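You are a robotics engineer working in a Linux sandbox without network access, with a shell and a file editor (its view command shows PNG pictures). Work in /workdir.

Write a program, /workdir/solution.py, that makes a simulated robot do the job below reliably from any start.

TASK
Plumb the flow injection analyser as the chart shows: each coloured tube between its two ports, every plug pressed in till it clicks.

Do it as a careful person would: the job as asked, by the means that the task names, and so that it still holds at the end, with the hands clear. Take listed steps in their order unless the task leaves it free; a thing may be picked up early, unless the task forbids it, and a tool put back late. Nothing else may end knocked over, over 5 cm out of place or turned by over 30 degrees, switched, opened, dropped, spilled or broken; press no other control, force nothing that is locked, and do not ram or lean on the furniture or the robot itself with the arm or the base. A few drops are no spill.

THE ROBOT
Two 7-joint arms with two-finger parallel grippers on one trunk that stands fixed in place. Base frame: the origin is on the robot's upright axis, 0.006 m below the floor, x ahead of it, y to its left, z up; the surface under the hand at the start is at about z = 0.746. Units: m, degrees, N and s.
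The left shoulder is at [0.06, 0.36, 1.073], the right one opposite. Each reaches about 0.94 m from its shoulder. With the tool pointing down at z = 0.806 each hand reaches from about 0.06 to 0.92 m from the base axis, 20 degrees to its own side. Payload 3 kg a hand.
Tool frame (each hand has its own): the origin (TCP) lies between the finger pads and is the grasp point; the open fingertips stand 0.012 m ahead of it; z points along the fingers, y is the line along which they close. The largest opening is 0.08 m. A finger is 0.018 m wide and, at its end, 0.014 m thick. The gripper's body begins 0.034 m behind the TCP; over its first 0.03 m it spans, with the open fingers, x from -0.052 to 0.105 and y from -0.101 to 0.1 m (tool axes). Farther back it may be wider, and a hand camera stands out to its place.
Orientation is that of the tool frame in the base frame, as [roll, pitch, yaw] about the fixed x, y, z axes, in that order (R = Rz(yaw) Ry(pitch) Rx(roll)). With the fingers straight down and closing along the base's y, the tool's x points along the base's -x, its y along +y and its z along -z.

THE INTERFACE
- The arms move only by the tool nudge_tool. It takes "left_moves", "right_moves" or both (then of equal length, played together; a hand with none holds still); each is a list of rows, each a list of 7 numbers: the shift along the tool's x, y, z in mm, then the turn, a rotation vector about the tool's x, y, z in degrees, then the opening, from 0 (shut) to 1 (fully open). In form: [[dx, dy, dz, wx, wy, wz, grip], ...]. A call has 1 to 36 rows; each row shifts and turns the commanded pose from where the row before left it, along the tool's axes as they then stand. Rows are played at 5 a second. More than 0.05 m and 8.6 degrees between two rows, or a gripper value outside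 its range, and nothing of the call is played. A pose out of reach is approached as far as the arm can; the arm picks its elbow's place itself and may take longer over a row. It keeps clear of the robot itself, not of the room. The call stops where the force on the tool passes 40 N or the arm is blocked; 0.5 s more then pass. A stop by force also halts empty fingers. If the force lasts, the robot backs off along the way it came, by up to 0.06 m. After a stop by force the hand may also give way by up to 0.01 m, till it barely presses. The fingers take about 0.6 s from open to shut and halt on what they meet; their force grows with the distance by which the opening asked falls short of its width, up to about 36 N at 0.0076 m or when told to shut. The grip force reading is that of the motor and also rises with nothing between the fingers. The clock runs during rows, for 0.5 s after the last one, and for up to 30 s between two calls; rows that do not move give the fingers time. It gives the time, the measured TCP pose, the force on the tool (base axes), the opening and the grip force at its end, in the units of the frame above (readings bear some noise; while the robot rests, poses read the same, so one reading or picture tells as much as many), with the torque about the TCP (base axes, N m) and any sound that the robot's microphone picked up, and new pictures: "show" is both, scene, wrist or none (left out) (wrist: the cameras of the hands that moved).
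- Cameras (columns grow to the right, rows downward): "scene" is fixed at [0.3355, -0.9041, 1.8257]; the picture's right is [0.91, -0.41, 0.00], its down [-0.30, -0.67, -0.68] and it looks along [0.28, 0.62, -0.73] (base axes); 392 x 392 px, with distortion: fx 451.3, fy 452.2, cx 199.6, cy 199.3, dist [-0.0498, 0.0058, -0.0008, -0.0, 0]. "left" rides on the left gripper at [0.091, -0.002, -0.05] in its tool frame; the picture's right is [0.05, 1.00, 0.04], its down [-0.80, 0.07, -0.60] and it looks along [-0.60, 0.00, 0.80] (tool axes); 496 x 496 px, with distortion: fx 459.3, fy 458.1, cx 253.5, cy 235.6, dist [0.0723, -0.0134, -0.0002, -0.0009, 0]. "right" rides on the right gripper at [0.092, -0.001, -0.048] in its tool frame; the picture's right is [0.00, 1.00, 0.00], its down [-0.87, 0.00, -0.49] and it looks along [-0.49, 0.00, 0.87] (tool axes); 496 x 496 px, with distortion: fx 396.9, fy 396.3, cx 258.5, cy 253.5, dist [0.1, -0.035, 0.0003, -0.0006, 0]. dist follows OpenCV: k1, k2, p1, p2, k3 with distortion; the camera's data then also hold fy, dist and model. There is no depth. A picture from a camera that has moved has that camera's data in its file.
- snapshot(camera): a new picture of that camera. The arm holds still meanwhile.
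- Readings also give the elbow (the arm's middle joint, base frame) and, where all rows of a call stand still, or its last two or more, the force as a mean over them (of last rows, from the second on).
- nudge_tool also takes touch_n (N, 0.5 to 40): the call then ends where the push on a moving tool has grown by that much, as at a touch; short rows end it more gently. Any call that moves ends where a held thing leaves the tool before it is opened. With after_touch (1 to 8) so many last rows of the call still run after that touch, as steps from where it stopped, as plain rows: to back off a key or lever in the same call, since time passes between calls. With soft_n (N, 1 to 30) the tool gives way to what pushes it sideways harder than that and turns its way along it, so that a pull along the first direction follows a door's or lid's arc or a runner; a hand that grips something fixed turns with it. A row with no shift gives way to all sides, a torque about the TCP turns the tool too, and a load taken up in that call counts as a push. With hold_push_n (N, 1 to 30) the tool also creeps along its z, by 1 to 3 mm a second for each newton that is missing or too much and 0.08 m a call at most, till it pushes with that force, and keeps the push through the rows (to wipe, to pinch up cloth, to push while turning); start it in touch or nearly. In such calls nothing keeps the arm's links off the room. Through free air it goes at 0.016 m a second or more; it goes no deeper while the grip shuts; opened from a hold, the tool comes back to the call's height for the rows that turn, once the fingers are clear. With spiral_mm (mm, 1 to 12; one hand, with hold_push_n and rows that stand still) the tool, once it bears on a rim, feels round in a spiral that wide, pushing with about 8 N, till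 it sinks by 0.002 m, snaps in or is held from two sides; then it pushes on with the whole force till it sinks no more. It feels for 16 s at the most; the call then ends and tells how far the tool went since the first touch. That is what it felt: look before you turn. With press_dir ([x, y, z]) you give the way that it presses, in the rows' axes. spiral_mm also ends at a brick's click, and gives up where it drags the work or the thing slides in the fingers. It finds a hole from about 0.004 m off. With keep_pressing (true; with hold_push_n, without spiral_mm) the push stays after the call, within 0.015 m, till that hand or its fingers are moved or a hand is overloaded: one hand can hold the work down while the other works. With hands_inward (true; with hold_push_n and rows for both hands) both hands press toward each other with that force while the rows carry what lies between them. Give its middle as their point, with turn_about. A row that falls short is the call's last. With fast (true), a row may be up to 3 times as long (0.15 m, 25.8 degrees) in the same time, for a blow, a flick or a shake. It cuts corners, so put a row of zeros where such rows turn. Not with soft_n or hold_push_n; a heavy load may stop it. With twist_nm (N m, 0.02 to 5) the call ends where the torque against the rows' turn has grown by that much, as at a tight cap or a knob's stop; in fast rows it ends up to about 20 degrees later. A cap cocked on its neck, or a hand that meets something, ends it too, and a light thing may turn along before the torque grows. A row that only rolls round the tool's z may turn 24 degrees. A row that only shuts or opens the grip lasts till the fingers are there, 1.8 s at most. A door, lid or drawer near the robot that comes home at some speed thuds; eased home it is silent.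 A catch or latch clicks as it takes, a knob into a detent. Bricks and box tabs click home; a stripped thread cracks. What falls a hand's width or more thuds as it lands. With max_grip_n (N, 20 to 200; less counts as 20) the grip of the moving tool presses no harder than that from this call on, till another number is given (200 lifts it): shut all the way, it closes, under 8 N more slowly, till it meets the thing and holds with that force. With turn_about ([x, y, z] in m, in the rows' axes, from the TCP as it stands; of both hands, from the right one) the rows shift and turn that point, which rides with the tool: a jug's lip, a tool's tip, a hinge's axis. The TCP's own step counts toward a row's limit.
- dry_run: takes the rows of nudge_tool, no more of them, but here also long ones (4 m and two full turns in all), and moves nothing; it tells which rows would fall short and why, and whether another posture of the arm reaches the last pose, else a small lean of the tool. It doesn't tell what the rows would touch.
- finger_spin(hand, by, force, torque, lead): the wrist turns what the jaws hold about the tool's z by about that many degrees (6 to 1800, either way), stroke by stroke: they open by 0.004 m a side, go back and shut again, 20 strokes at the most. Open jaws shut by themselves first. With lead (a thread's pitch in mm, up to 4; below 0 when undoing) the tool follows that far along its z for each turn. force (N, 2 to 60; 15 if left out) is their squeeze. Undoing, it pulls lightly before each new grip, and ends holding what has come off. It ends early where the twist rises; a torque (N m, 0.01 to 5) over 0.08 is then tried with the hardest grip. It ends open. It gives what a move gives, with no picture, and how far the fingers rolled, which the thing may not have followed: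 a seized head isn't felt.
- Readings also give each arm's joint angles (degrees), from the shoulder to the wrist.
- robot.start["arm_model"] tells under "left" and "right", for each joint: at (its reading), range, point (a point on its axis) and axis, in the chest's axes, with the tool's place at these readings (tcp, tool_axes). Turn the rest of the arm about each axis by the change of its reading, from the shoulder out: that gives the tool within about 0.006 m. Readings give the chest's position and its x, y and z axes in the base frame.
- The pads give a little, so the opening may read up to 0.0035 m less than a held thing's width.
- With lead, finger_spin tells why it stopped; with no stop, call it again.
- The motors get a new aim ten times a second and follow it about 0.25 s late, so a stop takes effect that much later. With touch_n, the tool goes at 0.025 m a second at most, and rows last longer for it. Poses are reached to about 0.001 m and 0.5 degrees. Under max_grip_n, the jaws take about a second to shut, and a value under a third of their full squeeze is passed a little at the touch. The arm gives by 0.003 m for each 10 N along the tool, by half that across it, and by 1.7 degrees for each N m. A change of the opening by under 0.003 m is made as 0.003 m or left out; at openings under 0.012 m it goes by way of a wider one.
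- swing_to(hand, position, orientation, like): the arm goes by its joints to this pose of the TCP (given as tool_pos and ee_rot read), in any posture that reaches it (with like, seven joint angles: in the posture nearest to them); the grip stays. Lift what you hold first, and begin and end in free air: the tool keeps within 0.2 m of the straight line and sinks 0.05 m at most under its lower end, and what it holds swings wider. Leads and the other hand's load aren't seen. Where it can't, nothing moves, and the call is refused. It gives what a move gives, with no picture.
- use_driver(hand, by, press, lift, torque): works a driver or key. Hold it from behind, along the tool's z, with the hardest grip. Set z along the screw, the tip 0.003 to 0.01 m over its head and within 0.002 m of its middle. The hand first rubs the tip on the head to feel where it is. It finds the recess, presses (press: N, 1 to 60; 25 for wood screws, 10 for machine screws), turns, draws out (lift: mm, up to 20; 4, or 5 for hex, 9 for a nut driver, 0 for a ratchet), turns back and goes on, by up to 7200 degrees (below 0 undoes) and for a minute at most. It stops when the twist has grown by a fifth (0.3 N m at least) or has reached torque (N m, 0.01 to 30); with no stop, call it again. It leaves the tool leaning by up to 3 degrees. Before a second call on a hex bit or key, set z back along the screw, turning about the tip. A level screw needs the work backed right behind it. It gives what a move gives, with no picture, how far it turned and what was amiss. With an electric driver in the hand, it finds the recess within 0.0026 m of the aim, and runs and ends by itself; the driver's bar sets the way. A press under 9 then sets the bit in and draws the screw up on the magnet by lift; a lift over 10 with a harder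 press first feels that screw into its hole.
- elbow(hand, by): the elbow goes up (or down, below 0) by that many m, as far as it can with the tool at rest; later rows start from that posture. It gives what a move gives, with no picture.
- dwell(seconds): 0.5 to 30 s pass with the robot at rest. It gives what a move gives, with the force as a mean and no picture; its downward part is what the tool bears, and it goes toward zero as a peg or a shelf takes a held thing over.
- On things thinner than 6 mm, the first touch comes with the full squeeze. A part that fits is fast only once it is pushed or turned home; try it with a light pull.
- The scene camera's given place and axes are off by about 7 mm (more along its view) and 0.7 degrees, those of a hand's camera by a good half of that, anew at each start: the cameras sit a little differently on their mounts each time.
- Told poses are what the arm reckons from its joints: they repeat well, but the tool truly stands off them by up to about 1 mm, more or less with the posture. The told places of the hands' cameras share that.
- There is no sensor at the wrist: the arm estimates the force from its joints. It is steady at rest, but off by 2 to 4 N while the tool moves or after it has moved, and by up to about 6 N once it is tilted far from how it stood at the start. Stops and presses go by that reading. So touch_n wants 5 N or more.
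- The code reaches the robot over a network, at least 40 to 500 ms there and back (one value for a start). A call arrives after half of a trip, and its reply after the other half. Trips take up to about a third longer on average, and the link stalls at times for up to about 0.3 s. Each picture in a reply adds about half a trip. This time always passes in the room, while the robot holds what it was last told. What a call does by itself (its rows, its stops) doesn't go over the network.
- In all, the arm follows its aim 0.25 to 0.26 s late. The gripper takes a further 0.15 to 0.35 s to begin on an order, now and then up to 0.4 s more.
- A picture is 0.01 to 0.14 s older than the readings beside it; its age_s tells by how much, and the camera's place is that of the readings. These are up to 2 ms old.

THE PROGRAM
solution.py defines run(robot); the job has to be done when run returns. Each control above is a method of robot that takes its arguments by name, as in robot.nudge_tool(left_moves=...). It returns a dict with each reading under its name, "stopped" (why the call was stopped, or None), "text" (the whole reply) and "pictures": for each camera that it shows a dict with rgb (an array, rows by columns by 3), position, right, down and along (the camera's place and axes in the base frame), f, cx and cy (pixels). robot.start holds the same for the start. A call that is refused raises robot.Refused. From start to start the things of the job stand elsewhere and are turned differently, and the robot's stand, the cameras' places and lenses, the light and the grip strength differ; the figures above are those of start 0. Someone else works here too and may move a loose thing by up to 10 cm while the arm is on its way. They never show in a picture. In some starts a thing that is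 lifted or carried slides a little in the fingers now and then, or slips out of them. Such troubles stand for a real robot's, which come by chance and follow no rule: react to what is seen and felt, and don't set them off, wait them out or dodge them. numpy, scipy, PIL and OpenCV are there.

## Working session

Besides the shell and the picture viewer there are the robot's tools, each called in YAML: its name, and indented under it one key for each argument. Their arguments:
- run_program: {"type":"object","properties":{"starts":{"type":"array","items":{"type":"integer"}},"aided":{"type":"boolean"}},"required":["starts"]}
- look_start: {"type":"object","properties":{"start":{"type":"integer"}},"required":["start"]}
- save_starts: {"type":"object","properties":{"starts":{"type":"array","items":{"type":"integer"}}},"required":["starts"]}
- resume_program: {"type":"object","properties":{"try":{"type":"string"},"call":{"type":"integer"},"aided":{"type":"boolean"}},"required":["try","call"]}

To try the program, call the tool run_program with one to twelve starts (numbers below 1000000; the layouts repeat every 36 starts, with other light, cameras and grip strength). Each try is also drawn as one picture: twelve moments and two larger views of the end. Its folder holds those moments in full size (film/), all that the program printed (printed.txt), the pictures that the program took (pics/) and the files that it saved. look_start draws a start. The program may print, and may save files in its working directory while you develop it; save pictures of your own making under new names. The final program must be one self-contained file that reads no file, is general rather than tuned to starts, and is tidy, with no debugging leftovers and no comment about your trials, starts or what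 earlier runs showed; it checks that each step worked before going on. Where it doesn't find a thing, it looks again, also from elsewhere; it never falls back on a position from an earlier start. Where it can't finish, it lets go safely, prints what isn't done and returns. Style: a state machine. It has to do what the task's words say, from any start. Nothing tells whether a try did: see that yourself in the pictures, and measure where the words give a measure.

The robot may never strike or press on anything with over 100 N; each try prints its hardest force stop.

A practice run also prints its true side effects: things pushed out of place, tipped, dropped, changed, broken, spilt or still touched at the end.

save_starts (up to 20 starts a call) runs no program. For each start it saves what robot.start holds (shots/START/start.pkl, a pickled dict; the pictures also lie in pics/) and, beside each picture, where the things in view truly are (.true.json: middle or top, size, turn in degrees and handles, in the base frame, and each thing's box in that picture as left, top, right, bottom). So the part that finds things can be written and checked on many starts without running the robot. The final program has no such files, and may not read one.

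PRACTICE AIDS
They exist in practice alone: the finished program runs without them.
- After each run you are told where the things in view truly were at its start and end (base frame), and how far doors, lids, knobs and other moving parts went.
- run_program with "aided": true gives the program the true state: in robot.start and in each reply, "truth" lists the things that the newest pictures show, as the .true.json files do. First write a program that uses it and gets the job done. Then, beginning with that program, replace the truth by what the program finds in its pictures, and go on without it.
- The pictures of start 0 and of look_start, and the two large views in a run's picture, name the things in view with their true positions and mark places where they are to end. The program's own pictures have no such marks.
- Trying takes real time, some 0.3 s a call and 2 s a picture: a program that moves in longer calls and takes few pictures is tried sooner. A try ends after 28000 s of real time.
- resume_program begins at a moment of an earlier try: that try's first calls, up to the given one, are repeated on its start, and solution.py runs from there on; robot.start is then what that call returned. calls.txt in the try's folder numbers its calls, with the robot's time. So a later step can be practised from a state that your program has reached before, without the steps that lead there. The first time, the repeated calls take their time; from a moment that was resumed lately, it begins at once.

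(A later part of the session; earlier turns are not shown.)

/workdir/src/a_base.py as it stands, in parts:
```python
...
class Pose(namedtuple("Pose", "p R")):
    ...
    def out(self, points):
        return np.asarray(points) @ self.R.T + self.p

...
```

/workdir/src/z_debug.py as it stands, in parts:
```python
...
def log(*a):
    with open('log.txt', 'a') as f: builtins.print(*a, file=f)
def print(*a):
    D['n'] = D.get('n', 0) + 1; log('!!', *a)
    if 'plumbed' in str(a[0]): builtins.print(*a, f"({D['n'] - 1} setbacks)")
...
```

```bash
cd /workdir && cat src/b_panel.py && cat t1.py && cat mf.py && cat lg.py && cat tl.py
```

```text
# ---------------------------------------------------------------- the analyser

# Ports as (column, row): PUMP is column 0, and row 0 is at the back.
PORTS = [(c, r) for c in range(5) for r in range(3) if (c, r) != (3, 2)]
PORT_PITCH = np.array([0.05, 0.07])
RING_RADIUS, BORE_RADIUS = 0.009, 0.0025
TABLE_GUESS = 0.74
PANEL_HALF, PANEL_HEIGHT = np.array([0.085, 0.18]), 0.046


class Panel:
    """The analyser's top. Its frame sits on the middle port, x to the back, y to PUMP."""

    def __init__(self, values):
        self.values = np.array(values, float)
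        self.yaw = float(values[3])
        self.pose = Pose(self.values[:3], turn(UP, self.yaw))
        self.pitch = self.values[4:6]
        self.scale = float(self.pitch[1] / PORT_PITCH[1])
        self.z = float(values[2])
        self.table = self.z - PANEL_HEIGHT * self.scale

    def port(self, port):
        return self.pose.out([(1 - port[1]) * self.pitch[0], (2 - port[0]) * self.pitch[1], 0.0])

    def covers(self, points):
        return np.all(np.abs(self.pose.into(points)[..., :2]) < PANEL_HALF * self.scale, axis=-1)


def ring_match(view, grid, step, scale):
    """How much each point of a level grid looks like the middle of a port."""
    half = int(round(0.0112 / step))
    radius = np.hypot(*np.mgrid[-half:half + 1, -half:half + 1]) * step / scale
    ring = 0.2 * np.tanh((radius - RING_RADIUS) / 0.0007) + 0.22 * np.tanh((radius - BORE_RADIUS) / 0.0007)
    grey = np.pad(view.sample(grid).mean(-1), half, mode="edge")
    return cv2.matchTemplate(grey, ring.astype(np.float32), cv2.TM_CCOEFF_NORMED)


def find_rings(view, grid, scale):
    """The places on this level grid, of 1 mm steps, at which a ring shows."""
    return [grid[i, j] for i, j in peaks(ring_match(view, grid, 0.001, scale) * view.shows(grid, 8), 0.68, 15)]


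def fit_pattern(marks, pitch, slack):
    """Lays the pattern of ports over these marks in a level plane; None if it doesn't fit."""
    if len(marks) < len(PORTS) - 1:
        return None
    tree = cKDTree(marks)
    cells = np.array([[1 - r, 2 - c, 0] for c, r in PORTS]) * [*pitch, 0]
    best, best_score = None, len(PORTS) - 2.0
    for a, b in itertools.permutations(marks, 2):
        yaw = wrap(bearing(b - a) - 90.0)
        scale = norm(b - a) / (3 * pitch[1])
        if not 0.8 < scale < 1.12 or abs(yaw) > 80:
            continue
        turned = cells @ turn(UP, yaw).T * scale
        origins = a - turned
        scores = np.clip(1 - (tree.query(origins[:, None] + turned)[0] / slack) ** 2, 0, 1).sum(1)
        if scores.max() > best_score:
            best, best_score = Panel([*origins[scores.argmax()], yaw, *pitch * scale]), scores.max()
    return best


def find_panel(views, z):
    """The analyser's top, from the rings that show at about this height; or None."""
    grid = level_grid((0.35, 0.95), (-0.45, 0.5), z, 0.001)
    return fit_pattern([ring for view in views for ring in find_rings(view, grid, 0.95)], PORT_PITCH, 0.012)


def sight_port(view, place, scale, reach=0.004, floor=0.85):
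    """The middle of the ring that shows near this place, or None."""
    step = 0.0004
    if not view.shows(place + 0.011 * np.array([EX, -EX, EY, -EY])).all():
        return None
    span = (-reach - 0.012, reach + 0.012)
    grid = place + level_grid(span, span, 0.0, step)
    score = ring_match(view, grid, step, scale)
    i, j = np.unravel_index(np.argmax(score * (norm(grid - place) < reach)), score.shape)
    if score[i, j] < floor or score[i, j] < score[i - 1:i + 2, j - 1:j + 2].max(initial=2.0 * (i * j == 0)):
        return None
    shift = [(a - c) / (2 * min(a - 2 * b + c, -1e-9)) for a, b, c in (score[i - 1:i + 2, j], score[i, j - 1:j + 2])]
    return grid[i, j] + step * np.array([*shift, 0.0])


def track(view, panel, ports):
    """The panel as it now stands, judged by these free ports; the same one unless it has clearly moved."""
    grid = panel.pose.out(level_grid((-0.17, 0.17), (-0.26, 0.26), 0.0, 0.001))
    rings = [sight_port(view, ring, panel.scale) for ring in find_rings(view, grid, panel.scale)]
    rings = np.reshape([ring for ring in rings if ring is not None], (-1, 3))
    places = np.reshape([panel.port(port) for port in ports], (-1, 3))

    def matches(shift):
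        return np.nonzero(cdist(rings, places + shift) < 0.009)

    shifts = [np.zeros(3), *(rings[:, None] - places).reshape(-1, 3)]
    seen, known = matches(max(shifts, key=lambda shift: len(matches(shift)[0]) - min(norm(shift) / 0.02, 1.5)))
    now, was = rings[seen], places[known]
    if norm(now - was).max(initial=0.0) < 0.0015:
        return panel
    a, b = was - was.mean(0), now - now.mean(0)
    turned = np.degrees(np.cross(a, b)[:, 2].sum() / (np.sum(a * a) + 0.02 ** 2))
    middle = now.mean(0) + turn(UP, turned) @ (panel.pose.p - was.mean(0))
    return Panel([*middle, panel.yaw + turned, *panel.pitch])


def anchor(view, panel, ports):
    """Shifts a view so that the first of these ports that it shows lies where it belongs; False if none shows."""
    for port in ports:
        sighted = sight_port(view, panel.port(port), panel.scale)
        if sighted is not None:
            view.eye = view.eye.shifted(panel.port(port) - sighted)
            return True
    return False


def calibrate(views, panel):
    """Solves for the panel and both cameras' mounts together from all sighted ports.

    Gives the panel, the mounts' corrections and the mean miss in pixels.
    """
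    sightings = []
    for view in views:
        seen = {port: sight_port(view, panel.port(port), panel.scale, 0.018, 0.75) for port in PORTS}
        seen = {port: view.project(place) for port, place in seen.items() if place is not None}
        if seen:
            sightings.append((view, list(seen), np.array(list(seen.values()))))
    spread = np.tile([0.003, 0.003, 0.008, 0.006, 0.006, 0.006], 2)

    def unpack(x):
        return Panel(x[:6]), dict(zip(HANDS, (x[6:18] * spread).reshape(2, 6)))

    def misses(x):
        guess, fixes = unpack(x)
        out = []
        for (view, ports, pixels), slack in zip(sightings, x[18:].reshape(-1, 3)):
            view.correct(fixes[view.hand])
            places = np.array([guess.port(port) for port in ports]) + slack * 0.0003
            out.append((view.project(places) - pixels).ravel())
        return np.concatenate(out)

    start = np.concatenate([panel.values, np.zeros(12 + 3 * len(sightings))])
    x = least_squares(lambda x: np.concatenate([misses(x) / 0.15, x[6:]]), start,
                      loss="soft_l1", f_scale=2.5, x_scale="jac", max_nfev=40).x
    return (*unpack(x), float(np.abs(misses(x)).mean()))


from off import *
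ims=[]
for a in sys.argv[1:]:
    if ':' in a: r,a=a.split(':'); run='runs/'+r.replace('s','_start');F=U(run+'/fits.pkl');st=state_of(run)
    x=F[int(a)];row=[]
    for w,sc in zip(witnesses(run,x,st),x['fit'].scores):
        p=x['fit'].plug;h=1.5*0.026*w.view.focal[0]/norm(p.p-w.view.eye.p);row.append(label(draw(w,p,170,h),f"{r}:{a} v{w.view.n} {sc:.2f}"))
    w.view.rgb=(np.dstack([w.image[...,0]]*3)*255).astype(np.uint8);ims+=row+[draw(w,p,170,h)]
save(tile(ims,9))
# mf.py size cols run:fit ...
from off import *
sz,cols=int(sys.argv[1]),int(sys.argv[2]);ims=[];zoom=float(os.environ.get('Z',1))
for a in sys.argv[3:]:
    if ':' in a: r,a=a.split(':'); run='runs/'+r.replace('s','_start');F=U(run+'/fits.pkl');st=state_of(run)
    x=F[int(a)]
    for w,sc in zip(witnesses(run,x,st),x['fit'].scores):
        p=x['fit'].plug;ims.append(label(draw(w,p,sz,zoom*max(12,0.026*w.view.focal[0]/norm(p.p-w.view.eye.p)),[x['guess']]*('G' in os.environ)),f"{r}:{a} {x['state']} v{w.view.n}{w.view.hand[0]} {sc:.2f}"))
save(tile(ims,cols))
# lg.py run from to [q]: compact log
import sys,re
r=sys.argv[1].replace('s','_start');a,b=int(sys.argv[2]),int(sys.argv[3]);n=0;out=[]
for l in open(f'runs/{r}/log.txt'):
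    m=re.match(r'#(\d+)',l)
    if m: n=int(m[1])
    if not a<=n<=b: continue
    l=re.sub(r'\s+',' ',re.sub(r"'stops so far[^']*',? ?",'',l).replace('[]','').strip()).replace('[ ','[').replace(' ]',']').replace(', ',',')
    if l.startswith('=='): out.append(re.sub(r' after call.*holds| plan.*|\'','',l))
    elif m: out.append(re.sub(r' t=\S+ \S+|nudge_tool ','',l)[:150])
    elif l[:2] in('l ','r '):
        l=re.sub(r'(\.\d{3})\d',r'\1',l.split(' F')[0]).replace('[0.','[.').replace(' 0.',' .').replace('-0.','-.').replace('yaw ','y').replace('tilt ','t')+' F'+l.split(' F')[1]
        out[-1]+=' | '+(re.sub(r' g \S+','',l) if 'q' in sys.argv else l.split(' g ')[0]).replace(' w 0.',' w.')
    elif l.startswith('off') and 'o' not in sys.argv: pass
    else: out[-1]+=' '+re.sub(r' at \[[^]]*\]' if 'a' not in sys.argv else '$^','',l)[:170]
for l in out:
    if 'swing_to' not in l or 's' in sys.argv or '!!' in l: print(l)
# tl.py RUNGLOB [maxlen]: compact timeline
import sys,glob,re
AB=dict(survey='sv',study_chart='ch',search='se',pick='PK',catch='CA',change_hands='CH',hand_over='HO',bring_first='B1',bring_second='B2',line_up='l',press='p',release='OK',draw_back='x',unplug='UN',put_down='PD',inspect='INS',finish='FIN')
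for run in sorted(glob.glob('runs/'+sys.argv[1]),key=lambda r:(r[:8],int(r.split('start')[1]))):
    out=[];cur=None;end=''
    for l in open(run+'/log.txt'):
        if l.startswith('=='):
            w=l.split();c,s,n=w[1],w[2],w[5]
            if s in('next_tube','take_stock'):
                if s=='next_tube': cur=None
                continue
            if c!=cur: out.append([c[:3]+':']);cur=c
            a=AB.get(s,s)
            if s=='bring_first' and not any('{' in x for x in out[-1]): a='{'+re.sub(r"[ '()\[\]]|eft|ight|np.float64",'',l.split('plan ')[1].strip())+'}'+a
            if s!='press': out[-1].append(a+(n if s not in('release','draw_back') else ''))
        elif l.startswith('!!') and out: out[-1].append('!'+l.split(':',1)[-1].strip().replace('no clear way','NCW').replace('the ','')[:14]+'!')
        elif l.startswith('END'): end=l.split('.')[0]
    print(run,end)
    for o in out[:int(sys.argv[3]) if len(sys.argv)>3 else 9]:
        if o[0]!='Non:' or len(o)>3: print('  ',' '.join(o)[:int(sys.argv[2]) if len(sys.argv)>2 else 230])
```

```bash
cd /workdir; wc fake.py; python tl.py '014*' 260 9
```

```text
 116  457 8223 fake.py
runs/014_start0 END 2287
   blu: se24 PK29 HO41 CA51 {1.7,l,0,0,-75,0,1,0,71,0}B164 l71 OK HO93 B2101 l107 OK
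   yel: PK129 HO143 CA153 {1.4,l,0,1,-75,0,1,1,71,0}B1166 l173 OK HO195 B2203 l210 OK
   red: PK233 CA246 !no plug hangs ! CA254 CH264 HO269 CA279 {3.2,l,0,2,-75,0,2,1,60,0}B1302 l310 OK HO333 B2341 l348 OK
   gre: PK371 HO382 CA391 {1.6,r,2,0,75,0,1,2,-54,0}B1403 l411 OK HO433 B2441 l448 OK
   ora: PK471 CA483 CH509 HO516 CA525 {3.1,r,3,0,75,0,2,2,-54,0}B1538 l546 OK HO567 B2575 l581 OK
   pur: PK603 CA618 CH642 CA648 CH676 HO685 CA694 {4.7,r,4,0,75,0,3,1,-74,0}B1707 l714 OK HO736 B2744 l750 OK
   bla: PK772 HO788 CA798 {1.6,r,4,1,75,0,4,2,-19,0}B1817 l825 OK HO846 B2855 l861 OK
   bla: INS882
runs/014_start1 END 2663
   blu: se24 PK30 CA41 CH60 CA66 CH90 HO96 CA105 {6.0,l,0,0,-90,0,1,0,75,0}B1128 l137 OK HO158 B2166 l172 OK
   yel: PK194 HO206 CA215 {1.5,l,0,1,-75,0,1,1,75,0}B1228 l234 OK HO255 B2263 l270 OK
   red: PK291 CA305 CH332 HO339 !plug has turne! HO345 CA354 {3.7,l,2,1,-75,0,0,2,-71,0}B1377 l385 OK HO406 B2414 l423 OK
   gre: PK444 HO456 CA467 {2.9,r,1,2,75,0,2,0,145,0}B1479 l492 OK HO515 B2524 l531 OK
   ora: PK553 CA565 CH577 HO585 CA594 {3.7,r,3,0,90,0,2,2,-35,0}B1614 l623 OK HO644 B2652 l658 OK
   pur: PK680 HO696 CA707 {1.9,r,4,0,90,0,3,1,-55,0}B1719 l731 OK HO753 B2761 l767 x l784 OK
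   bla: PK806 HO819 CA831 {1.6,r,4,1,75,0,4,2,0,0}B1850 l859 OK HO880 B2889 l895 OK
   bla: INS916
runs/014_start2 END 3338
   blu: se26 PK29 HO39 CA49 {1.7,l,0,0,-60,0,1,0,59,0}B162 l69 OK HO90 B299 l106 OK
   yel: PK127 CA141 CH170 HO178 CA188 {3.9,r,0,1,75,0,1,1,75,0}B1208 l219 OK HO241 B2249 l256 x l272 OK
   red: PK293 HO306 CA317 {2.0,r,2,1,75,0,0,2,-56,0}B1329 l337 OK HO358 B2368 l374 OK
   gre: PK397 HO413 CA422 {1.9,r,2,0,75,0,1,2,-50,0}B1434 l446 OK HO468 B2476 l482 OK
   ora: PK503 CA517 !no straight wa! CA534 CH545 HO550 CA559 {3.2,r,3,0,75,0,2,2,-51,0}B1570 l578 OK HO600 B2608 l613 OK
   pur: PK634 HO651 CA662 {1.6,r,4,0,75,0,3,1,-70,0}B1674 l680 OK HO700 B2709 l715 OK
   bla: PK736 HO749 CA759 {1.6,r,4,1,75,0,4,2,-15,0}B1771 l779 OK HO800 B2808 l813 OK
   bla: INS834
runs/014_start7 END 2794
   blu: se24 PK28 HO38 CA48 {2.9,l,0,0,-75,0,1,0,64,0}B170 l78 OK !stopped in row! HO102 !plug has turne! CA110 CH130 CA136 !hanging plug c! CA155 !no straight wa! PD190 PK197 !jaws closed to! PK211 !jaws closed to! PK226 !jaws closed to! PK241 CA254 CH266 HO271 
   yel: PK284 HO298 CA308 {2.1,l,1,1,-75,0,0,1,-71,0}B1321 l328 OK HO350 B2358 l365 OK
   red: PK386 CA398 CH421 HO427 !plug has turne! HO433 CA443 {3.5,l,2,1,-75,0,0,2,-51,0}B1466 l475 OK HO496 B2505 l511 OK
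   gre: PK531 HO542 CA553 {1.8,r,2,0,75,0,1,2,-16,0}B1565 l575 OK HO597 B2605 l610 x l625 OK
   ora: PK649 HO663 CA673 {2.6,l,3,0,-75,0,2,2,-16,0}B1686 l694 OK HO717 B2725 l733 OK
   pur: PK755 CA767 CH797 CA805 CH826 HO834 CA843 {4.7,r,4,0,75,0,3,1,-35,0}B1863 l871 OK HO892 B2900 l905 OK
   bla: PK928 HO945 CA957 {1.8,r,4,1,75,0,4,2,19,0}B1976 l984 OK HO1005 !plug has turne!
runs/014_start16 END 2062
   blu: se26 PK31 CA43 CH57 CA63 CH94 HO101 !plug has turne! CA107 CH128 CA136 CH156 HO160 CA169 {4.5,l,0,0,-60,0,1,0,66,0}B1180 l187 OK HO209 !plug has turne! PD214 UN217 CA228 B1240 l247 OK HO270 !plug has turne! PD277 UN280 CA290 B1313 !stopped in row! HO323 C
   yel: PK410 CA425 CH445 CA453 CH476 HO482 CA491 {4.5,l,0,1,-75,0,1,1,66,0}B1502 l509 OK HO531 B2539 l546 OK
   red: PK567 CA581 CH592 HO597 !plug has turne! CA603 CH618 CA622 CH652 !stopped in row! HO656 !plug has turne! PD665 PK671 !tube isn't whe! se678 !tube doesn't s! se698 !tube doesn't s!
runs/014_start22 END 4173
   blu: se26 PK29 CA41 CH60 CA67 !hanging plug c! CA87 !hanging plug c! PD111 PK122 CA140 !hanging plug h! CA155 CH167 HO172 CA181 {6.0,l,1,0,-60,8,0,0,-86,0}B1204 l211 OK HO232 B2241 l248 OK
   yel: PK270 CA285 CH304 CA311 CH342 HO348 CA357 {4.7,l,0,1,-75,0,1,1,64,0}B1379 l388 OK HO409 B2417 l424 OK
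   red: PK447 CA461 CH483 HO488 !plug has turne! CA494 CH506 CA512 CH543 HO550 CA559 {5.2,l,2,1,-75,8,0,2,-67,0}B1570 l576 OK HO599 !plug has turne! PD604 UN607 CA618 B1642 l650 x l666 OK HO691 !plug has turne! HO696 !plug has turne! PD701 UN704 CA714 B1726 l733 
   gre: PK796 HO808 CA819 {5.5,r,1,2,75,0,2,0,164,-14}B1838 l845 OK HO868 B2876 l886 x l903 OK
   ora: PK927 CA940 CH959 HO966 !plug has turne! HO972 CA980 {5.2,r,3,0,75,8,2,2,-31,0}B11000 l1008 x l1026 OK HO1048 B21058 l1063 OK
   pur: PK1084 CA1100 CH1123 CA1130 CH1150 HO1156 CA1166 {5.7,r,3,1,75,0,4,0,129,0}B11185 l1194 OK HO1216 B21225 l1234 OK
   bla: PK1255 HO1269 CA1280 {1.7,r,4,1,75,0,4,2,4,0}B11292 l1298 x l1314 OK HO1335 B21344 l1351 OK
   bla: INS1372
```

```bash
cd /workdir && cat fake.py; cat build.py; cat mv.py mz.py
```

```text
# kinematic stand-in: fake.py starts... [slip=p] [v]
exec(open('off.py').read())
import json,collections,builtins,traceback
ARG=dict(a.split('=') for a in sys.argv[1:] if '=' in a); SLIP=float(ARG.get('slip',0)); VERB='v' in sys.argv
PAN=L('v/panels.pkl');ROOMS=L('v/rooms.pkl');LAY=L('v/lay.pkl')
LINKS={'blue':((0,0),(1,0)),'yellow':((0,1),(1,1)),'red':((0,2),(2,1)),'green':((1,2),(2,0)),'orange':((2,2),(3,0)),'purple':((3,1),(4,0)),'black':((4,1),(4,2))}
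class Fake:
    class Refused(Exception): pass
    def __init__(s,n):
        s.start=L(f'shots/{n}/start.pkl');r=Rig(s);s.ch=r.chains;s.q={h:r.joints(h) for h in HANDS};s.P={h:r.pose(h) for h in HANDS};s.w=dict.fromkeys(HANDS,.08);s.t=0;s.n=collections.Counter()
    def reply(s,text=''):
        d=dict(stopped=None,text=text,time=s.t)
        for h in HANDS: d.update({h+'_tool_pos':s.P[h].p,h+'_ee_rot':Rotation.from_matrix(s.P[h].R).as_euler('xyz',degrees=True),h+'_joint angles':np.degrees(s.q[h]),h+'_width':s.w[h],h+'_ft_force':[0,0,0]})
        return d
    def dwell(s,seconds): s.t+=seconds;return s.reply()
    def swing_to(s,hand,position,orientation,like):
        q=s.ch[hand].solve(s.P[hand],np.radians(like))
        if q is None: s.n['badswing']+=1;raise s.Refused('swing')
        dev=norm(s.ch[hand].forward((q+s.q[hand])/2)[0].p-s.P[hand].p);s.n['dev']=max(s.n['dev'],round(dev*1000))
        s.q[hand]=q;s.t+=2;s.n['swing']+=1;return s.reply()
    def nudge_tool(s,**k):
        s.n['call']+=1;s.t+=.8
        for h in HANDS:
            for r in np.array(k.get(h+'_moves',[])):
                if norm(r[:3])>50 or norm(r[3:6])>8.6: raise s.Refused('row too long')
                P=s.P[h].then(Pose(r[:3]/1000,Rotation.from_rotvec(r[3:6],degrees=True).as_matrix()));q=s.ch[h].solve(P,s.q[h])
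                if q is None: return s.reply()
                s.P[h],s.q[h],s.w[h]=P,q,max(r[6]*.08,.012)
        s.t+=.2*max(len(k.get(h+'_moves',[])) for h in HANDS)
        return s.reply('heard: snap' if G['state']=='press' and G['job'].tip_to_port()[2]>.007 else '')
G={};rng=np.random.default_rng(int(ARG.get('seed',0)))
class Dummy:
    def __init__(s,hand=None): s.hand=hand;s.view=s;s.image=np.zeros((2,2,4))
    def correct(s,*a): pass
    def sample(s,p,im=None): return np.zeros(p.shape[:2]) if im.ndim==2 else np.ones((*p.shape[:2],4))
def look(s,h): s.robot.t+=.6;s.robot.n['pic']+=1;return Dummy(h)
Rig.look=look
def Witness(v,p,c,k): d=Dummy(v.hand);d.colour=c;return d
Palette=lambda *a:0;find_panel=lambda *a:G['panel'];calibrate=lambda v,p:(p,{h:np.zeros(6) for h in HANDS},0)
read_chart=lambda *a:(LINKS,*G['chart']);track=lambda v,p,*a:p;anchor=lambda *a:True;sight_port=lambda *a:None
find_standing=lambda v,*a:Body(Pose(np.zeros(3),np.eye(3)),G['bott']*(1 if v.hand=='left' else 9),edges=G['bott']*(1 if v.hand=='left' else 9))
find_lying=lambda w,*a:[Fit(p,1,[1]) for p in G['plugs'][w.colour]]
def trace_tube(w,p,l):
    o=max(G['plugs'][w.colour],key=lambda q:norm(q.p-p.p));t=np.linspace(0,1,400)[:,None];c=[p.backed(.017).p,p.backed(.135).p,o.backed(.135).p,o.backed(.017).p]
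    B=(1-t)**3*c[0]+3*t*(1-t)**2*c[1]+3*t*t*(1-t)*c[2]+t**3*c[3];d=np.diff(B,axis=0);sl=np.cumsum(norm(d))
    return [Pose(B[i]-UP*min(.005,.0007*n),frame(-d[i],UP)) for n in range(1,int(l/.005)+1) for i in [min(np.searchsorted(sl,.005*n),398)]]
def noisy(p,mm,deg): return Pose(p.out(rng.normal(size=3)*mm/1000),p.R@Rotation.from_rotvec(rng.normal(size=3)*deg,degrees=True).as_matrix())
locate=lambda w,g,sp,sl:Fit(noisy(g,np.array([.7,.2,.7])*(sp is IN_FINGERS),np.array([.5,float(ARG.get('lean',3)),0])*(sp is IN_FINGERS)),1,[1])
fit_plug=lambda w,g,*a:Fit(noisy(g,1,[2,2,0]),1,[1])
def find_hanging(w,top):
    j=G['job'];(h,hold),=j.holds.items();b=G['bent'];tc=hold.kind!='rear' and hold.grip.R[2,0]<0
    p=j.rig.pose(h).out([.04 if tc else -.03,0,0])-hold.hang*UP;d=heading(rng.uniform(0,360));tilt=[rng.uniform(5,15),rng.uniform(25,65),rng.uniform(50,130)][min(b,2)]
    ax=-UP*np.cos(np.radians(tilt))+d*np.sin(np.radians(tilt))
    return Fit(Pose(p+rng.normal(size=3)*tilt/5000*[1,1,0]+UP*tilt**2/200000,frame(ax,EX)),1,[1])
Job.grips=lambda s,h,hold:h!=G.get('slipped')
def drop(j,at):
    for _ in range(99):
        c=at+rng.normal(size=3)*.03;ps=[Pose(c+.04*heading(a),frame(heading(a+rng.normal()*40),UP)).at_height(j.panel.table+.0065) for a in rng.uniform(0,360,2)]
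        if not j.panel.covers([p.p for p in ps]).any(): break
    G['plugs'][j.colour]=[p.at_height(j.panel.z+.0065) if j.panel.covers(p.p) else p for p in ps]
AB=dict(search='se',pick='PK',catch='CA',change_hands='CH',hand_over='HO',bring_first='B1',bring_second='B2',release='OK',unplug='UN',put_down='PD')
def print(t):
    ln=[f.lineno for f in traceback.extract_tb(sys.exc_info()[2]) if 'i_job' in f.filename][1:]
    if 'tube can' in t: G['why']=str([(G['panel'].pose.into(p.p).round(2).tolist(),round(bearing(p.R[:,2]))) for p in G['plugs'][G['job'].colour]])
    G['out'].append('!'+t.split(':')[-1].strip()[:22]+f'{ln}'+G.pop('why','')+'!' if 'all tubes' not in t else '');G['bad']+='all tubes' not in t
_fw=Rig.find_way
def explain(r,goals):
    st=r.stance();P={**st.poses,**goals};q={h:r.chains[h].reach(P[h]) for h in HANDS}
    def g(P,q):
        x=r.gaps({h:r.body(h,P[h],q[h]) for h in HANDS},goals);n=['arms']+[h[0]+k for h in goals for k in ['floor',*r.room]];return f'{n[x.argmin()]}{x.min()*1000:.0f}'
    return f"<{g(st.poses,st.joints)} e{[round(r.chains[h].ease(st.joints[h])) for h in HANDS]}>"+('unreach' if any(v is None for v in q.values()) else f"<{g(P,q)} e{[round(r.chains[h].ease(q[h])) for h in HANDS]}>")
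def fw(r,vias,goals,allowed):
    try: return _fw(r,vias,goals,allowed)
    except Setback:
        G['why']=explain(r,goals);G['last']=(r,r.reply,vias,goals,allowed);raise
Rig.find_way=fw
_go=Rig.go
def go(r,*c,**k):
    try: return _go(r,*c,**k)
    except Setback:
        G['why']=explain(r,c[0]);G['last']=(r,r.reply,None,c[0],None);raise
Rig.go=go
_step=Job.step
def step(j,state):
    G['job']=j;n=G['state']=state.__name__
    if G['bad']>=int(ARG.get('max',3)): return None
    if n=='next_tube': G['bent']=0;G['out'].append('\n   '+str(j.waiting()[:1])[2:5])
    if n in AB: G['out'].append(AB[n])
    if n=='bring_first': G['bent']+=1;G['out'].append(j.plan.fitter[0]+'%.1f'%j.plan.cost)
    if n=='release': G['out'].append(f'{j.seat.port[0]}{j.seat.port[1]}:{j.seat.yaw:.0f}/{j.seat.slant}')
    if n in('catch','change_hands','hand_over','bring_first','bring_second','line_up') and rng.random()<SLIP:
        h=G['slipped']=list(j.holds)[rng.integers(len(j.holds))];G['out'].append('~slip')
        if len(j.holds)==1 and not j.seated: drop(j,j.rig.pose(h).p)
        j.setbacks.append(n);r=_step(j,j.take_stock);G['slipped']=None;return r
    if ARG.get('halt')==n and G.get('prev')==n: G['halt']=1;return None
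    t=time.process_time();r=_step(j,state);G['cpu'][n]+=time.process_time()-t
    if n=='put_down' and j.colour in j.lying: drop(j,j.lying[j.colour]);G['bent']+=1
    return r
Job.step=step
def play(s):
    base=s%100;P=Panel(PAN[base]);plugs={c:[Pose(*p) for p in v] for c,v in LAY[base].items()}
    ch,half,bott=ROOMS.get(base) or ((np.array([.96,-.24,P.table+.13]),chart_pose(EX,-14).R),CHART_HALF,ROOMS[0][2])
    if s>=100:
        r=np.random.default_rng(s);v=P.values.copy();v[0]=min(v[0]+r.uniform(-.04,.02),.765);v[1]+=r.uniform(-.03,.03);v[3]=r.uniform(-33,33);P=Panel(v)
        for c,(a,b) in plugs.items():
            m=Pose(a.p+r.uniform(-.02,.02,3)*[1,1,0],turn(UP,r.uniform(-25,25))).then(Pose(-a.p,np.eye(3)));plugs[c]=[m.then(a),m.then(b)]
    G.update(panel=P,plugs=plugs,chart=(Pose(*ch),half),bott=bott,out=[],bad=0,bent=0,cpu=collections.Counter())
    f=Fake(base if s<100 else s%24);t=time.process_time()
    try: Job(f).run()
    except Exception: traceback.print_exc();G['bad']+=1
    txt=' '.join(G['out']).split('\n')
    builtins.print(s,P.values[:4].round(2),f'sim {f.t:.0f} cpu {time.process_time()-t:.0f}',dict(f.n),*['\n'+l[:330] for l in txt if '!' in l or VERB and len(l)>8],flush=True)
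    if VERB: builtins.print({k:round(v) for k,v in G['cpu'].items() if v>1})
if __name__=='__main__':
    for s in sys.argv[1:]:
        if s.isdigit(): play(int(s))
# usage: build.py [final] [resume RUN CALL] [extra.py ...]
import sys,glob,base64,zlib
a=sys.argv[1:]
s=''.join(open(f).read() for f in sorted(glob.glob('src/[a-y]_*.py')))
if 'final' not in a:
    s+=open('src/z_debug.py').read()
    if 'resume' in a:
        i=a.index('resume');n=int(a[i+2])
        s+=f"RESUME = ({n}, {base64.b64encode(zlib.compress(open(f'{a[i+1]}/s{n:04d}.pkl','rb').read()))!r})\n"
    for f in a:
        if f.endswith('.py'): s+=open(f).read()
        elif '=' in f: s+=f+'\n'
compile(s,'solution.py','exec'); open('solution.py','w').write(s); print(len(s.splitlines()),'lines')
# mv.py size cols run:call ...
from off import *
sz,cols=int(sys.argv[1]),int(sys.argv[2]);ims=[]
for a in sys.argv[3:]:
    if ':' in a: r,a=a.split(':'); r=r if '_' in r else r.replace('s','_start')
    a=min((int(f[-8:-4]) for f in glob.glob(f'runs/{r}/v*.pkl')),key=lambda n:abs(n-int(a)));v=U(f'runs/{r}/v{int(a):04d}.pkl'); ims.append(label(cv2.resize(v.rgb,(sz,sz),interpolation=cv2.INTER_AREA),f'{r} {a}{v.hand[0]}'))
save(tile(ims,cols))
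# mz.py size cols half_m run:call ... zoom on the other hand's TCP
from off import *
sz,cols,hm=int(sys.argv[1]),int(sys.argv[2]),float(sys.argv[3]);ims=[]
for a in sys.argv[4:]:
    if ':' in a: r,a=a.split(':'); r=r.replace('s','_start')
    a=min((int(f[-8:-4]) for f in glob.glob(f'runs/{r}/v*.pkl')),key=lambda n:abs(n-int(a)));v=U(f'runs/{r}/v{int(a):04d}.pkl')
    p=tool_of(v.state,OTHER[v.hand]).backed(.012).p;c=v.project(p);k=sz/2/(hm*v.focal[0]/norm(p-v.eye.p))
    im=cv2.warpAffine(v.rgb,np.array([[-k,0,sz/2+k*c[0]],[0,-k,sz/2+k*c[1]]]),(sz,sz),flags=cv2.INTER_CUBIC)
    ims.append(label((255*(im/255)**.7).astype(np.uint8),f'{r} {a}{v.hand[0]}'))
save(tile(ims,cols))
```

```bash
cd /workdir && export OMP_NUM_THREADS=1 && python mv.py 330 4 014s0:249 251 014s22:82 86 106 110 014s7:201 206 215 221 230 236 && python lg.py 014s7 92 103 && python lg.py 014s7 197 240 | cut -c1-200 | grep -v "^#[0-9]* [0-9][0-9] "
```

```text
#92 2 to port [-0.13 0.46 3.53] | l [.671 .154 .813] y-75 t1.4 F[2.7,-1.3,12.3] w.0123
#93 2 to port [0.03 0.43 4.42] | l [.671 .154 .812] y-75 t1.7 F[1.4,0.2,17.3] w.0123
#94 2 to port [-0.07 0.43 4.92] | l [.671 .154 .812] y-75 t1.7 F[1.7,-0.1,19.0] w.0123
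#95 2 ['heard: snap'] to port [-0.04 0.67 8.32] | l [.671 .154 .808] y-75 t1.7 F[5.9,-2.3,15.1] w.0123
#96 4 to port [-0.04 0.56 8.74] | l [.671 .154 .808] y-75 t1.3 F[2.5,-2.3,-1.7] w.0123
== blue release {left: (rear,[0.5,-0.8,-10.0],-91),right: (front,[4.9,0.0,14.2],12)}
#97 1 | l [.671 .154 .809] y-75 t1.3 F[1.1,-0.9,-0.4] w.021
#98 3 | l [.671 .154 .833] y-75 t1.3 F[1.1,0.6,-1.2] w.021
#99 10 ['heard: pop','stopped in row 10 (left hand): the force on the tool passed its limit at 42 N (the readings are from after the stop); the comman | l [.667 .151 .922] y-76 t5.5 F[0.0,-0.5,-0.4] w.021 !! blue,release: stopped in row 10 (left hand): the force on the tool passed its limit at 42 N (the readings are from after the stop); the commanded pose is now the measu
== blue take_stock {right: (front,[4.9,0.0,14.2],12)}
#100 dwell 0 {'seconds': 1.0}
#101 1 | l [.665 .152 .915] y-76 t4.6 F[1.5,0.2,-0.9] w.0301
#102 8 | l [.664 .145 .995] y-76 t4.6 F[0.7,0.3,-1.7] w.0301
== blue hand_over {right: (front,[4.9,0.0,14.2],12)}
#103 8 | l [.664 .145 1.113] y-76 t4.7 F[0.5,0.4,-0.9] w.0301 | r [.636 .052 1.113] y74 t48.4 F[-1.5,-0.2,0.7] w.0119
#197 8 | l [.418 .519 .863] y-90 t.2 F[0.6,-0.2,-1.6] w.0301
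== blue pick {}
#198 6 | l [.418 .519 .943] y-90 t.2 F[1.2,-0.2,-1.7] w.0798 | r [.499 -.360 1.113] y40 t.0 F[0.9,-2.5,1.7] w.0399
#199 5 | l [.412 .467 .988] y-87 t12.5 F[0.5,0.2,-0.7] w.0798 | r [.499 -.36 1.113] y40 t.0 F[-1.7,-1.1,2.1] w.0399
#200 look left fit14 lying v[200] 0.99 [0.71] d=[0. 0. 0.] lean=[-0. -0.] tilt 82.7 TRUE err [0.5 -1.4 -1.9] tilt 74 fit15 lying v[200] 0.98 [0.7] d=[0. 0. 0.] lean=[-0. 0.] tilt 96.0 TRUE err [0.3 -0
#201 5 | l [.462 .466 .933] y-73 t15.0 F[1.2,-0.3,-1.9] w.0245
#202 7 | l [.463 .468 .802] y-73 t14.9 F[0.4,0.1,-1.2] w.0245
#203 look left
#204 6 | l [.462 .468 .761] y-73 t15.0 F[1.0,-0.3,-0.8] w.0245
#205 7 {'touch_n': 6} ["stopped in row 7 (left hand): the force on the tool changed by as much as was asked; the commanded pose now lies on the row's  | l [.462 .467 .756] y-73 t14.9 F[0.1,-0.4,-0.6] 
#206 1 | l [.462 .467 .756] y-73 t14.9 F[0.2,-0.8,-0.9] w.0245
#207 1 | l [.462 .467 .757] y-73 t14.9 F[0.3,0.7,-1.1] w.0 !! blue,pick: the jaws closed to 0.0 mm
== blue take_stock {}
#208 dwell 0 {'seconds': 1.0}
#209 1 | l [.462 .467 .756] y-73 t14.9 F[0.3,0.8,-1.2] w.0301
#210 8 | l [.468 .447 .835] y-73 t14.9 F[0.4,-0.9,-0.4] w.0301
#211 1 | r [.499 -.360 1.113] y40 t.0 F[-0.9,-2.1,1.5] w.0399
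== blue pick {}
#212 6 | l [.468 .447 .943] y-73 t14.9 F[1.0,-0.3,-2.2] w.0794 | r [.499 -.360 1.113] y40 t.0 F[-1.4,-1.0,1.7] w.0399
#214 6 | l [.423 .390 .992] y-74 t12.2 F[0.7,-0.2,-1.5] w.0794 | r [.5 -.36 1.113] y40 t.0 F[-0.3,-0.5,1.1] w.0399
#215 look left fit16 lying v[215] 0.96 [0.71] d=[0. 0. 0.] lean=[0. -0.] tilt 79.9 TRUE err [0.7 0.8 -3.] tilt 60 fit17 lying v[215] 0.95 [0.67] d=[0. 0. 0.] lean=[-0. 0.] tilt 82.7 TRUE err [0.4 -0.5
#218 7 | l [.418 .524 .801] y-29 t19.9 F[-0.1,0.4,-1.4] w.0248
#219 look left fit18 locate v[219,215] 0.84 [0.97 0.83] d=[4.3 -1. -0.2] lean=[-14.8 3.4] tilt 64.9 TRUE err [-0.1 0.2 0.8] tilt 60
#220 5 | l [.413 .527 .767] y-33 t35.4 F[0.5,0.5,-0.7] w.0248
#221 7 {'touch_n': 6} | l [.413 .528 .761] y-33 t35.4 F[-0.4,0.7,-0.6] w.0248
#222 1 | l [.413 .528 .761] y-33 t35.4 F[0.2,0.2,1.2] w.0 !! blue,pick: the jaws closed to 0.0 mm
== blue take_stock {}
#223 dwell 0 {'seconds': 1.0}
#224 1 | l [.412 .528 .761] y-33 t35.4 F[0.1,0.2,-0.8] w.0301
#225 8 | l [.373 .552 .826] y-32 t35.4 F[-0.6,1.1,-1.1] w.0301
#226 1 | r [.499 -.360 1.113] y40 t.0 F[-2.8,0.3,1.2] w.0399
== blue pick {}
#227 6 | l [.373 .551 .944] y-32 t35.3 F[0.9,0.3,-1.7] w.0798 | r [.499 -.36 1.113] y40 t.0 F[-2.0,0.3,2.8] w.0399
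#230 look left fit19 lying v[230] 1.03 [0.76] d=[0. 0. 0.] lean=[0. -0.] tilt 82.1 TRUE err [0.6 -1.7 -1.9] tilt 74 fit20 lying v[230] 1.01 [0.72] d=[0. 0. 0.] lean=[-0. 0.] tilt 94.3 TRUE err [0.8 -0
#231 6 | l [.459 .475 .933] y-84 t15.1 F[-0.4,0.0,-2.1] w.0252
#232 7 | l [.460 .475 .802] y-84 t14.8 F[1.3,-0.9,-0.3] w.0252
#233 look left
#234 6 | l [.459 .475 .761] y-83 t15.1 F[0.5,0.0,-0.2] w.0252
#235 7 {'touch_n': 6} ["stopped in row 7 (left hand): the force on the tool changed by as much as was asked; the commanded pose now lies on the row's  | l [.459 .475 .757] y-83 t15.1 F[0.3,0.4,-1.3] w
#236 1 | l [.459 .475 .757] y-83 t15.1 F[0.2,0.5,-1.2] w.0252
#237 1 | l [.459 .475 .757] y-83 t15.1 F[0.3,0.4,-1.3] w.0 !! blue,pick: the jaws closed to 0.0 mm
== blue take_stock {}
#238 dwell 0 {'seconds': 1.0}
#239 1 | l [.459 .475 .757] y-83 t15.1 F[0.3,0.5,-1.2] w.0301
#240 8 | l [.462 .454 .834] y-83 t15.1 F[1.5,-0.1,-0.1] w.0301
```

View /workdir/v/a.png

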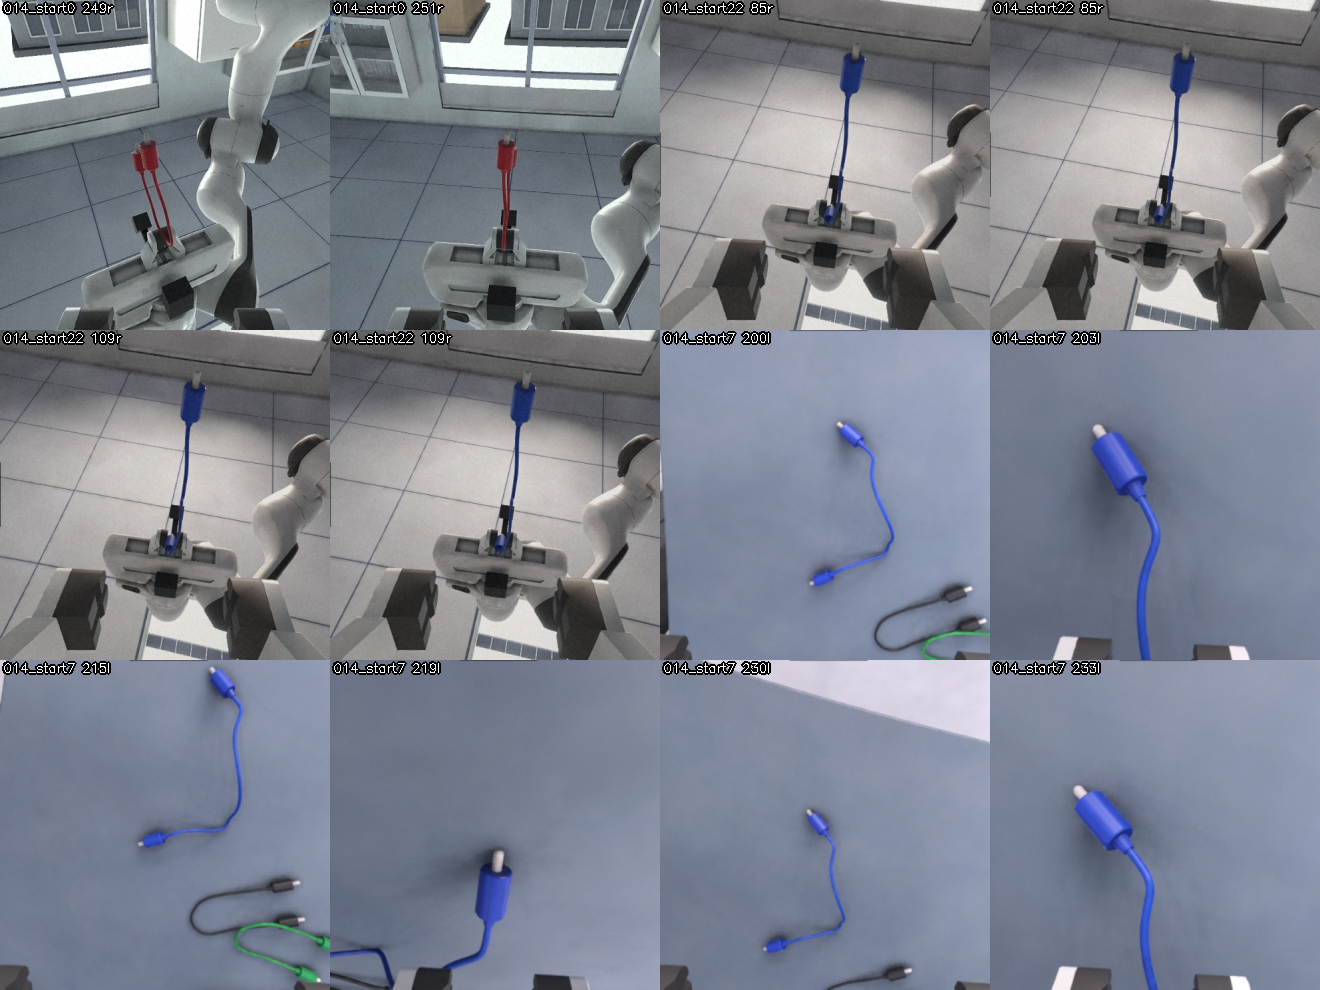

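```bash
cd /workdir && export OMP_NUM_THREADS=1 && python - <<'E'
import re,glob
for run in sorted(glob.glob('runs/01[34]*')):
    L=open(run+'/log.txt').read().split('\n');out=[]
    for i,l in enumerate(L):
        if l.startswith('==') and ' catch ' in l and ("'tube'" in l or "'body'" in l):
            j=i
            while not L[j].startswith('==') or j==i: j-=1
            if ' pick ' not in L[j]: continue
            seg=[x for x in L[j:i] if re.match(r'\s+[lr] \[',x)]
            k=next(n for n,x in enumerate(seg) if float(x.split(' w ')[1].split()[0])<0.015 and float(x.split(']')[0].split()[-1])<0.82)
            out.append(f"{l.split()[1][:3]}{l.split()[5]}:{'tube' if 'tube' in l else 'body'} t{seg[k].split('tilt ')[1].split()[0]} w{seg[k].split(' w ')[1].split()[0]}>{seg[-1].split(' w ')[1].split()[0]} s{re.findall(r'(-?[0-9]+)[)]}',l)[0]}")
    print(run,*out,sep=' | ')
E
python lg.py 014s22 67 111 a | grep -E "fit|!!|=="; python lg.py 014s7 136 192 a | grep -E "fit|!!|=="
```

```text
runs/013_start22
runs/014_start0 | red246:tube t0.1 w0.0013>0.0013 s0 | pur618:tube t0.3 w0.0013>0.0013 s0
runs/014_start1 | blu41:tube t10.3 w0.0018>0.0018 s10 | red305:tube t0.3 w0.0018>0.0018 s0 | ora565:tube t0.1 w0.0014>0.0014 s0
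runs/014_start16 | blu43:tube t0.2 w0.0014>0.0014 s0 | yel425:tube t0.1 w0.0014>0.0014 s0 | red581:tube t0.1 w0.0016>0.0015 s0
runs/014_start2 | yel141:tube t0.1 w0.002>0.002 s0 | pur932:body t12.0 w0.0122>0.0122 s-15 | pur1054:tube t15.2 w0.002>0.002 s-15
runs/014_start22 | blu41:tube t0.3 w0.0011>0.0011 s0 | yel285:tube t0.2 w0.0011>0.0011 s0 | red461:tube t0.3 w0.0011>0.0011 s0 | ora940:tube t0.1 w0.0015>0.0015 s0 | pur1100:tube t0.2 w0.0009>0.0008 s0
runs/014_start7 | blu254:tube t15.3 w0.0018>0.0018 s-15 | red398:tube t0.4 w0.0014>0.0014 s0 | pur767:tube t0.2 w0.0018>0.0018 s0
== blue catch {left: (front,[4.9,0.0,14.3],12)}
#85 look right fit4 hang v[85,76] 0.83 [0.83 0.84] d=[0. 0. 0.] lean=[-0. 0.] at [0.4616 -0.0139 0.9827] tilt 1.5 TRUE err [-0.4 0.1 0.2] tilt 7 !! blue,catch: the hanging plug can't be reached
== blue take_stock {left: (front,[4.9,0.0,14.3],12)}
== blue catch {left: (front,[4.9,0.0,14.3],12)}
#109 look right fit5 hang v[109,100] 0.85 [0.85 0.87] d=[0. 0. 0.] lean=[0. 0.] at [0.4618 -0.0147 0.9813] tilt 1.8 TRUE err [-0.3 -0.7 -0.2] tilt 7 !! blue,catch: the hanging plug can't be reached
== blue take_stock {left: (front,[4.9,0.0,14.3],12)}
== blue put_down {left: (front,[4.9,0.0,14.3],12)}
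== blue catch {left: (front,[4.9,0.0,14.2],12)}
#153 look right fit11 hang v[153,144] 0.42 [0.47 0.38] d=[0. 0. 0.] lean=[-0. 0.] at [0.4688 -0.0199 1.2085] tilt 72.3 TRUE err [-2.2 -8.9 -16.9] tilt 105 !! blue,catch: the hanging plug can't be reached
== blue take_stock {left: (front,[4.9,0.0,14.2],12)}
== blue catch {left: (front,[4.9,0.0,14.2],12)}
#176 look right fit12 hang v[176,167] 0.42 [0.41 0.46] d=[0. 0. 0.] lean=[0. 0.] at [0.4733 -0.0223 1.205] tilt 28.4 TRUE err [3.9 -12. -21.4] tilt 105
#187 look right fit13 swung v[187,185] 0.42 [0.59 0.41] d=[-1.8 -13.1 -10.9] lean=[10.1 -15.7] at [0.4739 -0.0134 1.2196] tilt 47.4 TRUE err [4.9 -3. -6.4] tilt 105 !! blue,catch: no straight way
== blue take_stock {left: (front,[4.9,0.0,14.2],12)}
== blue put_down {left: (front,[4.9,0.0,14.2],12)}
```

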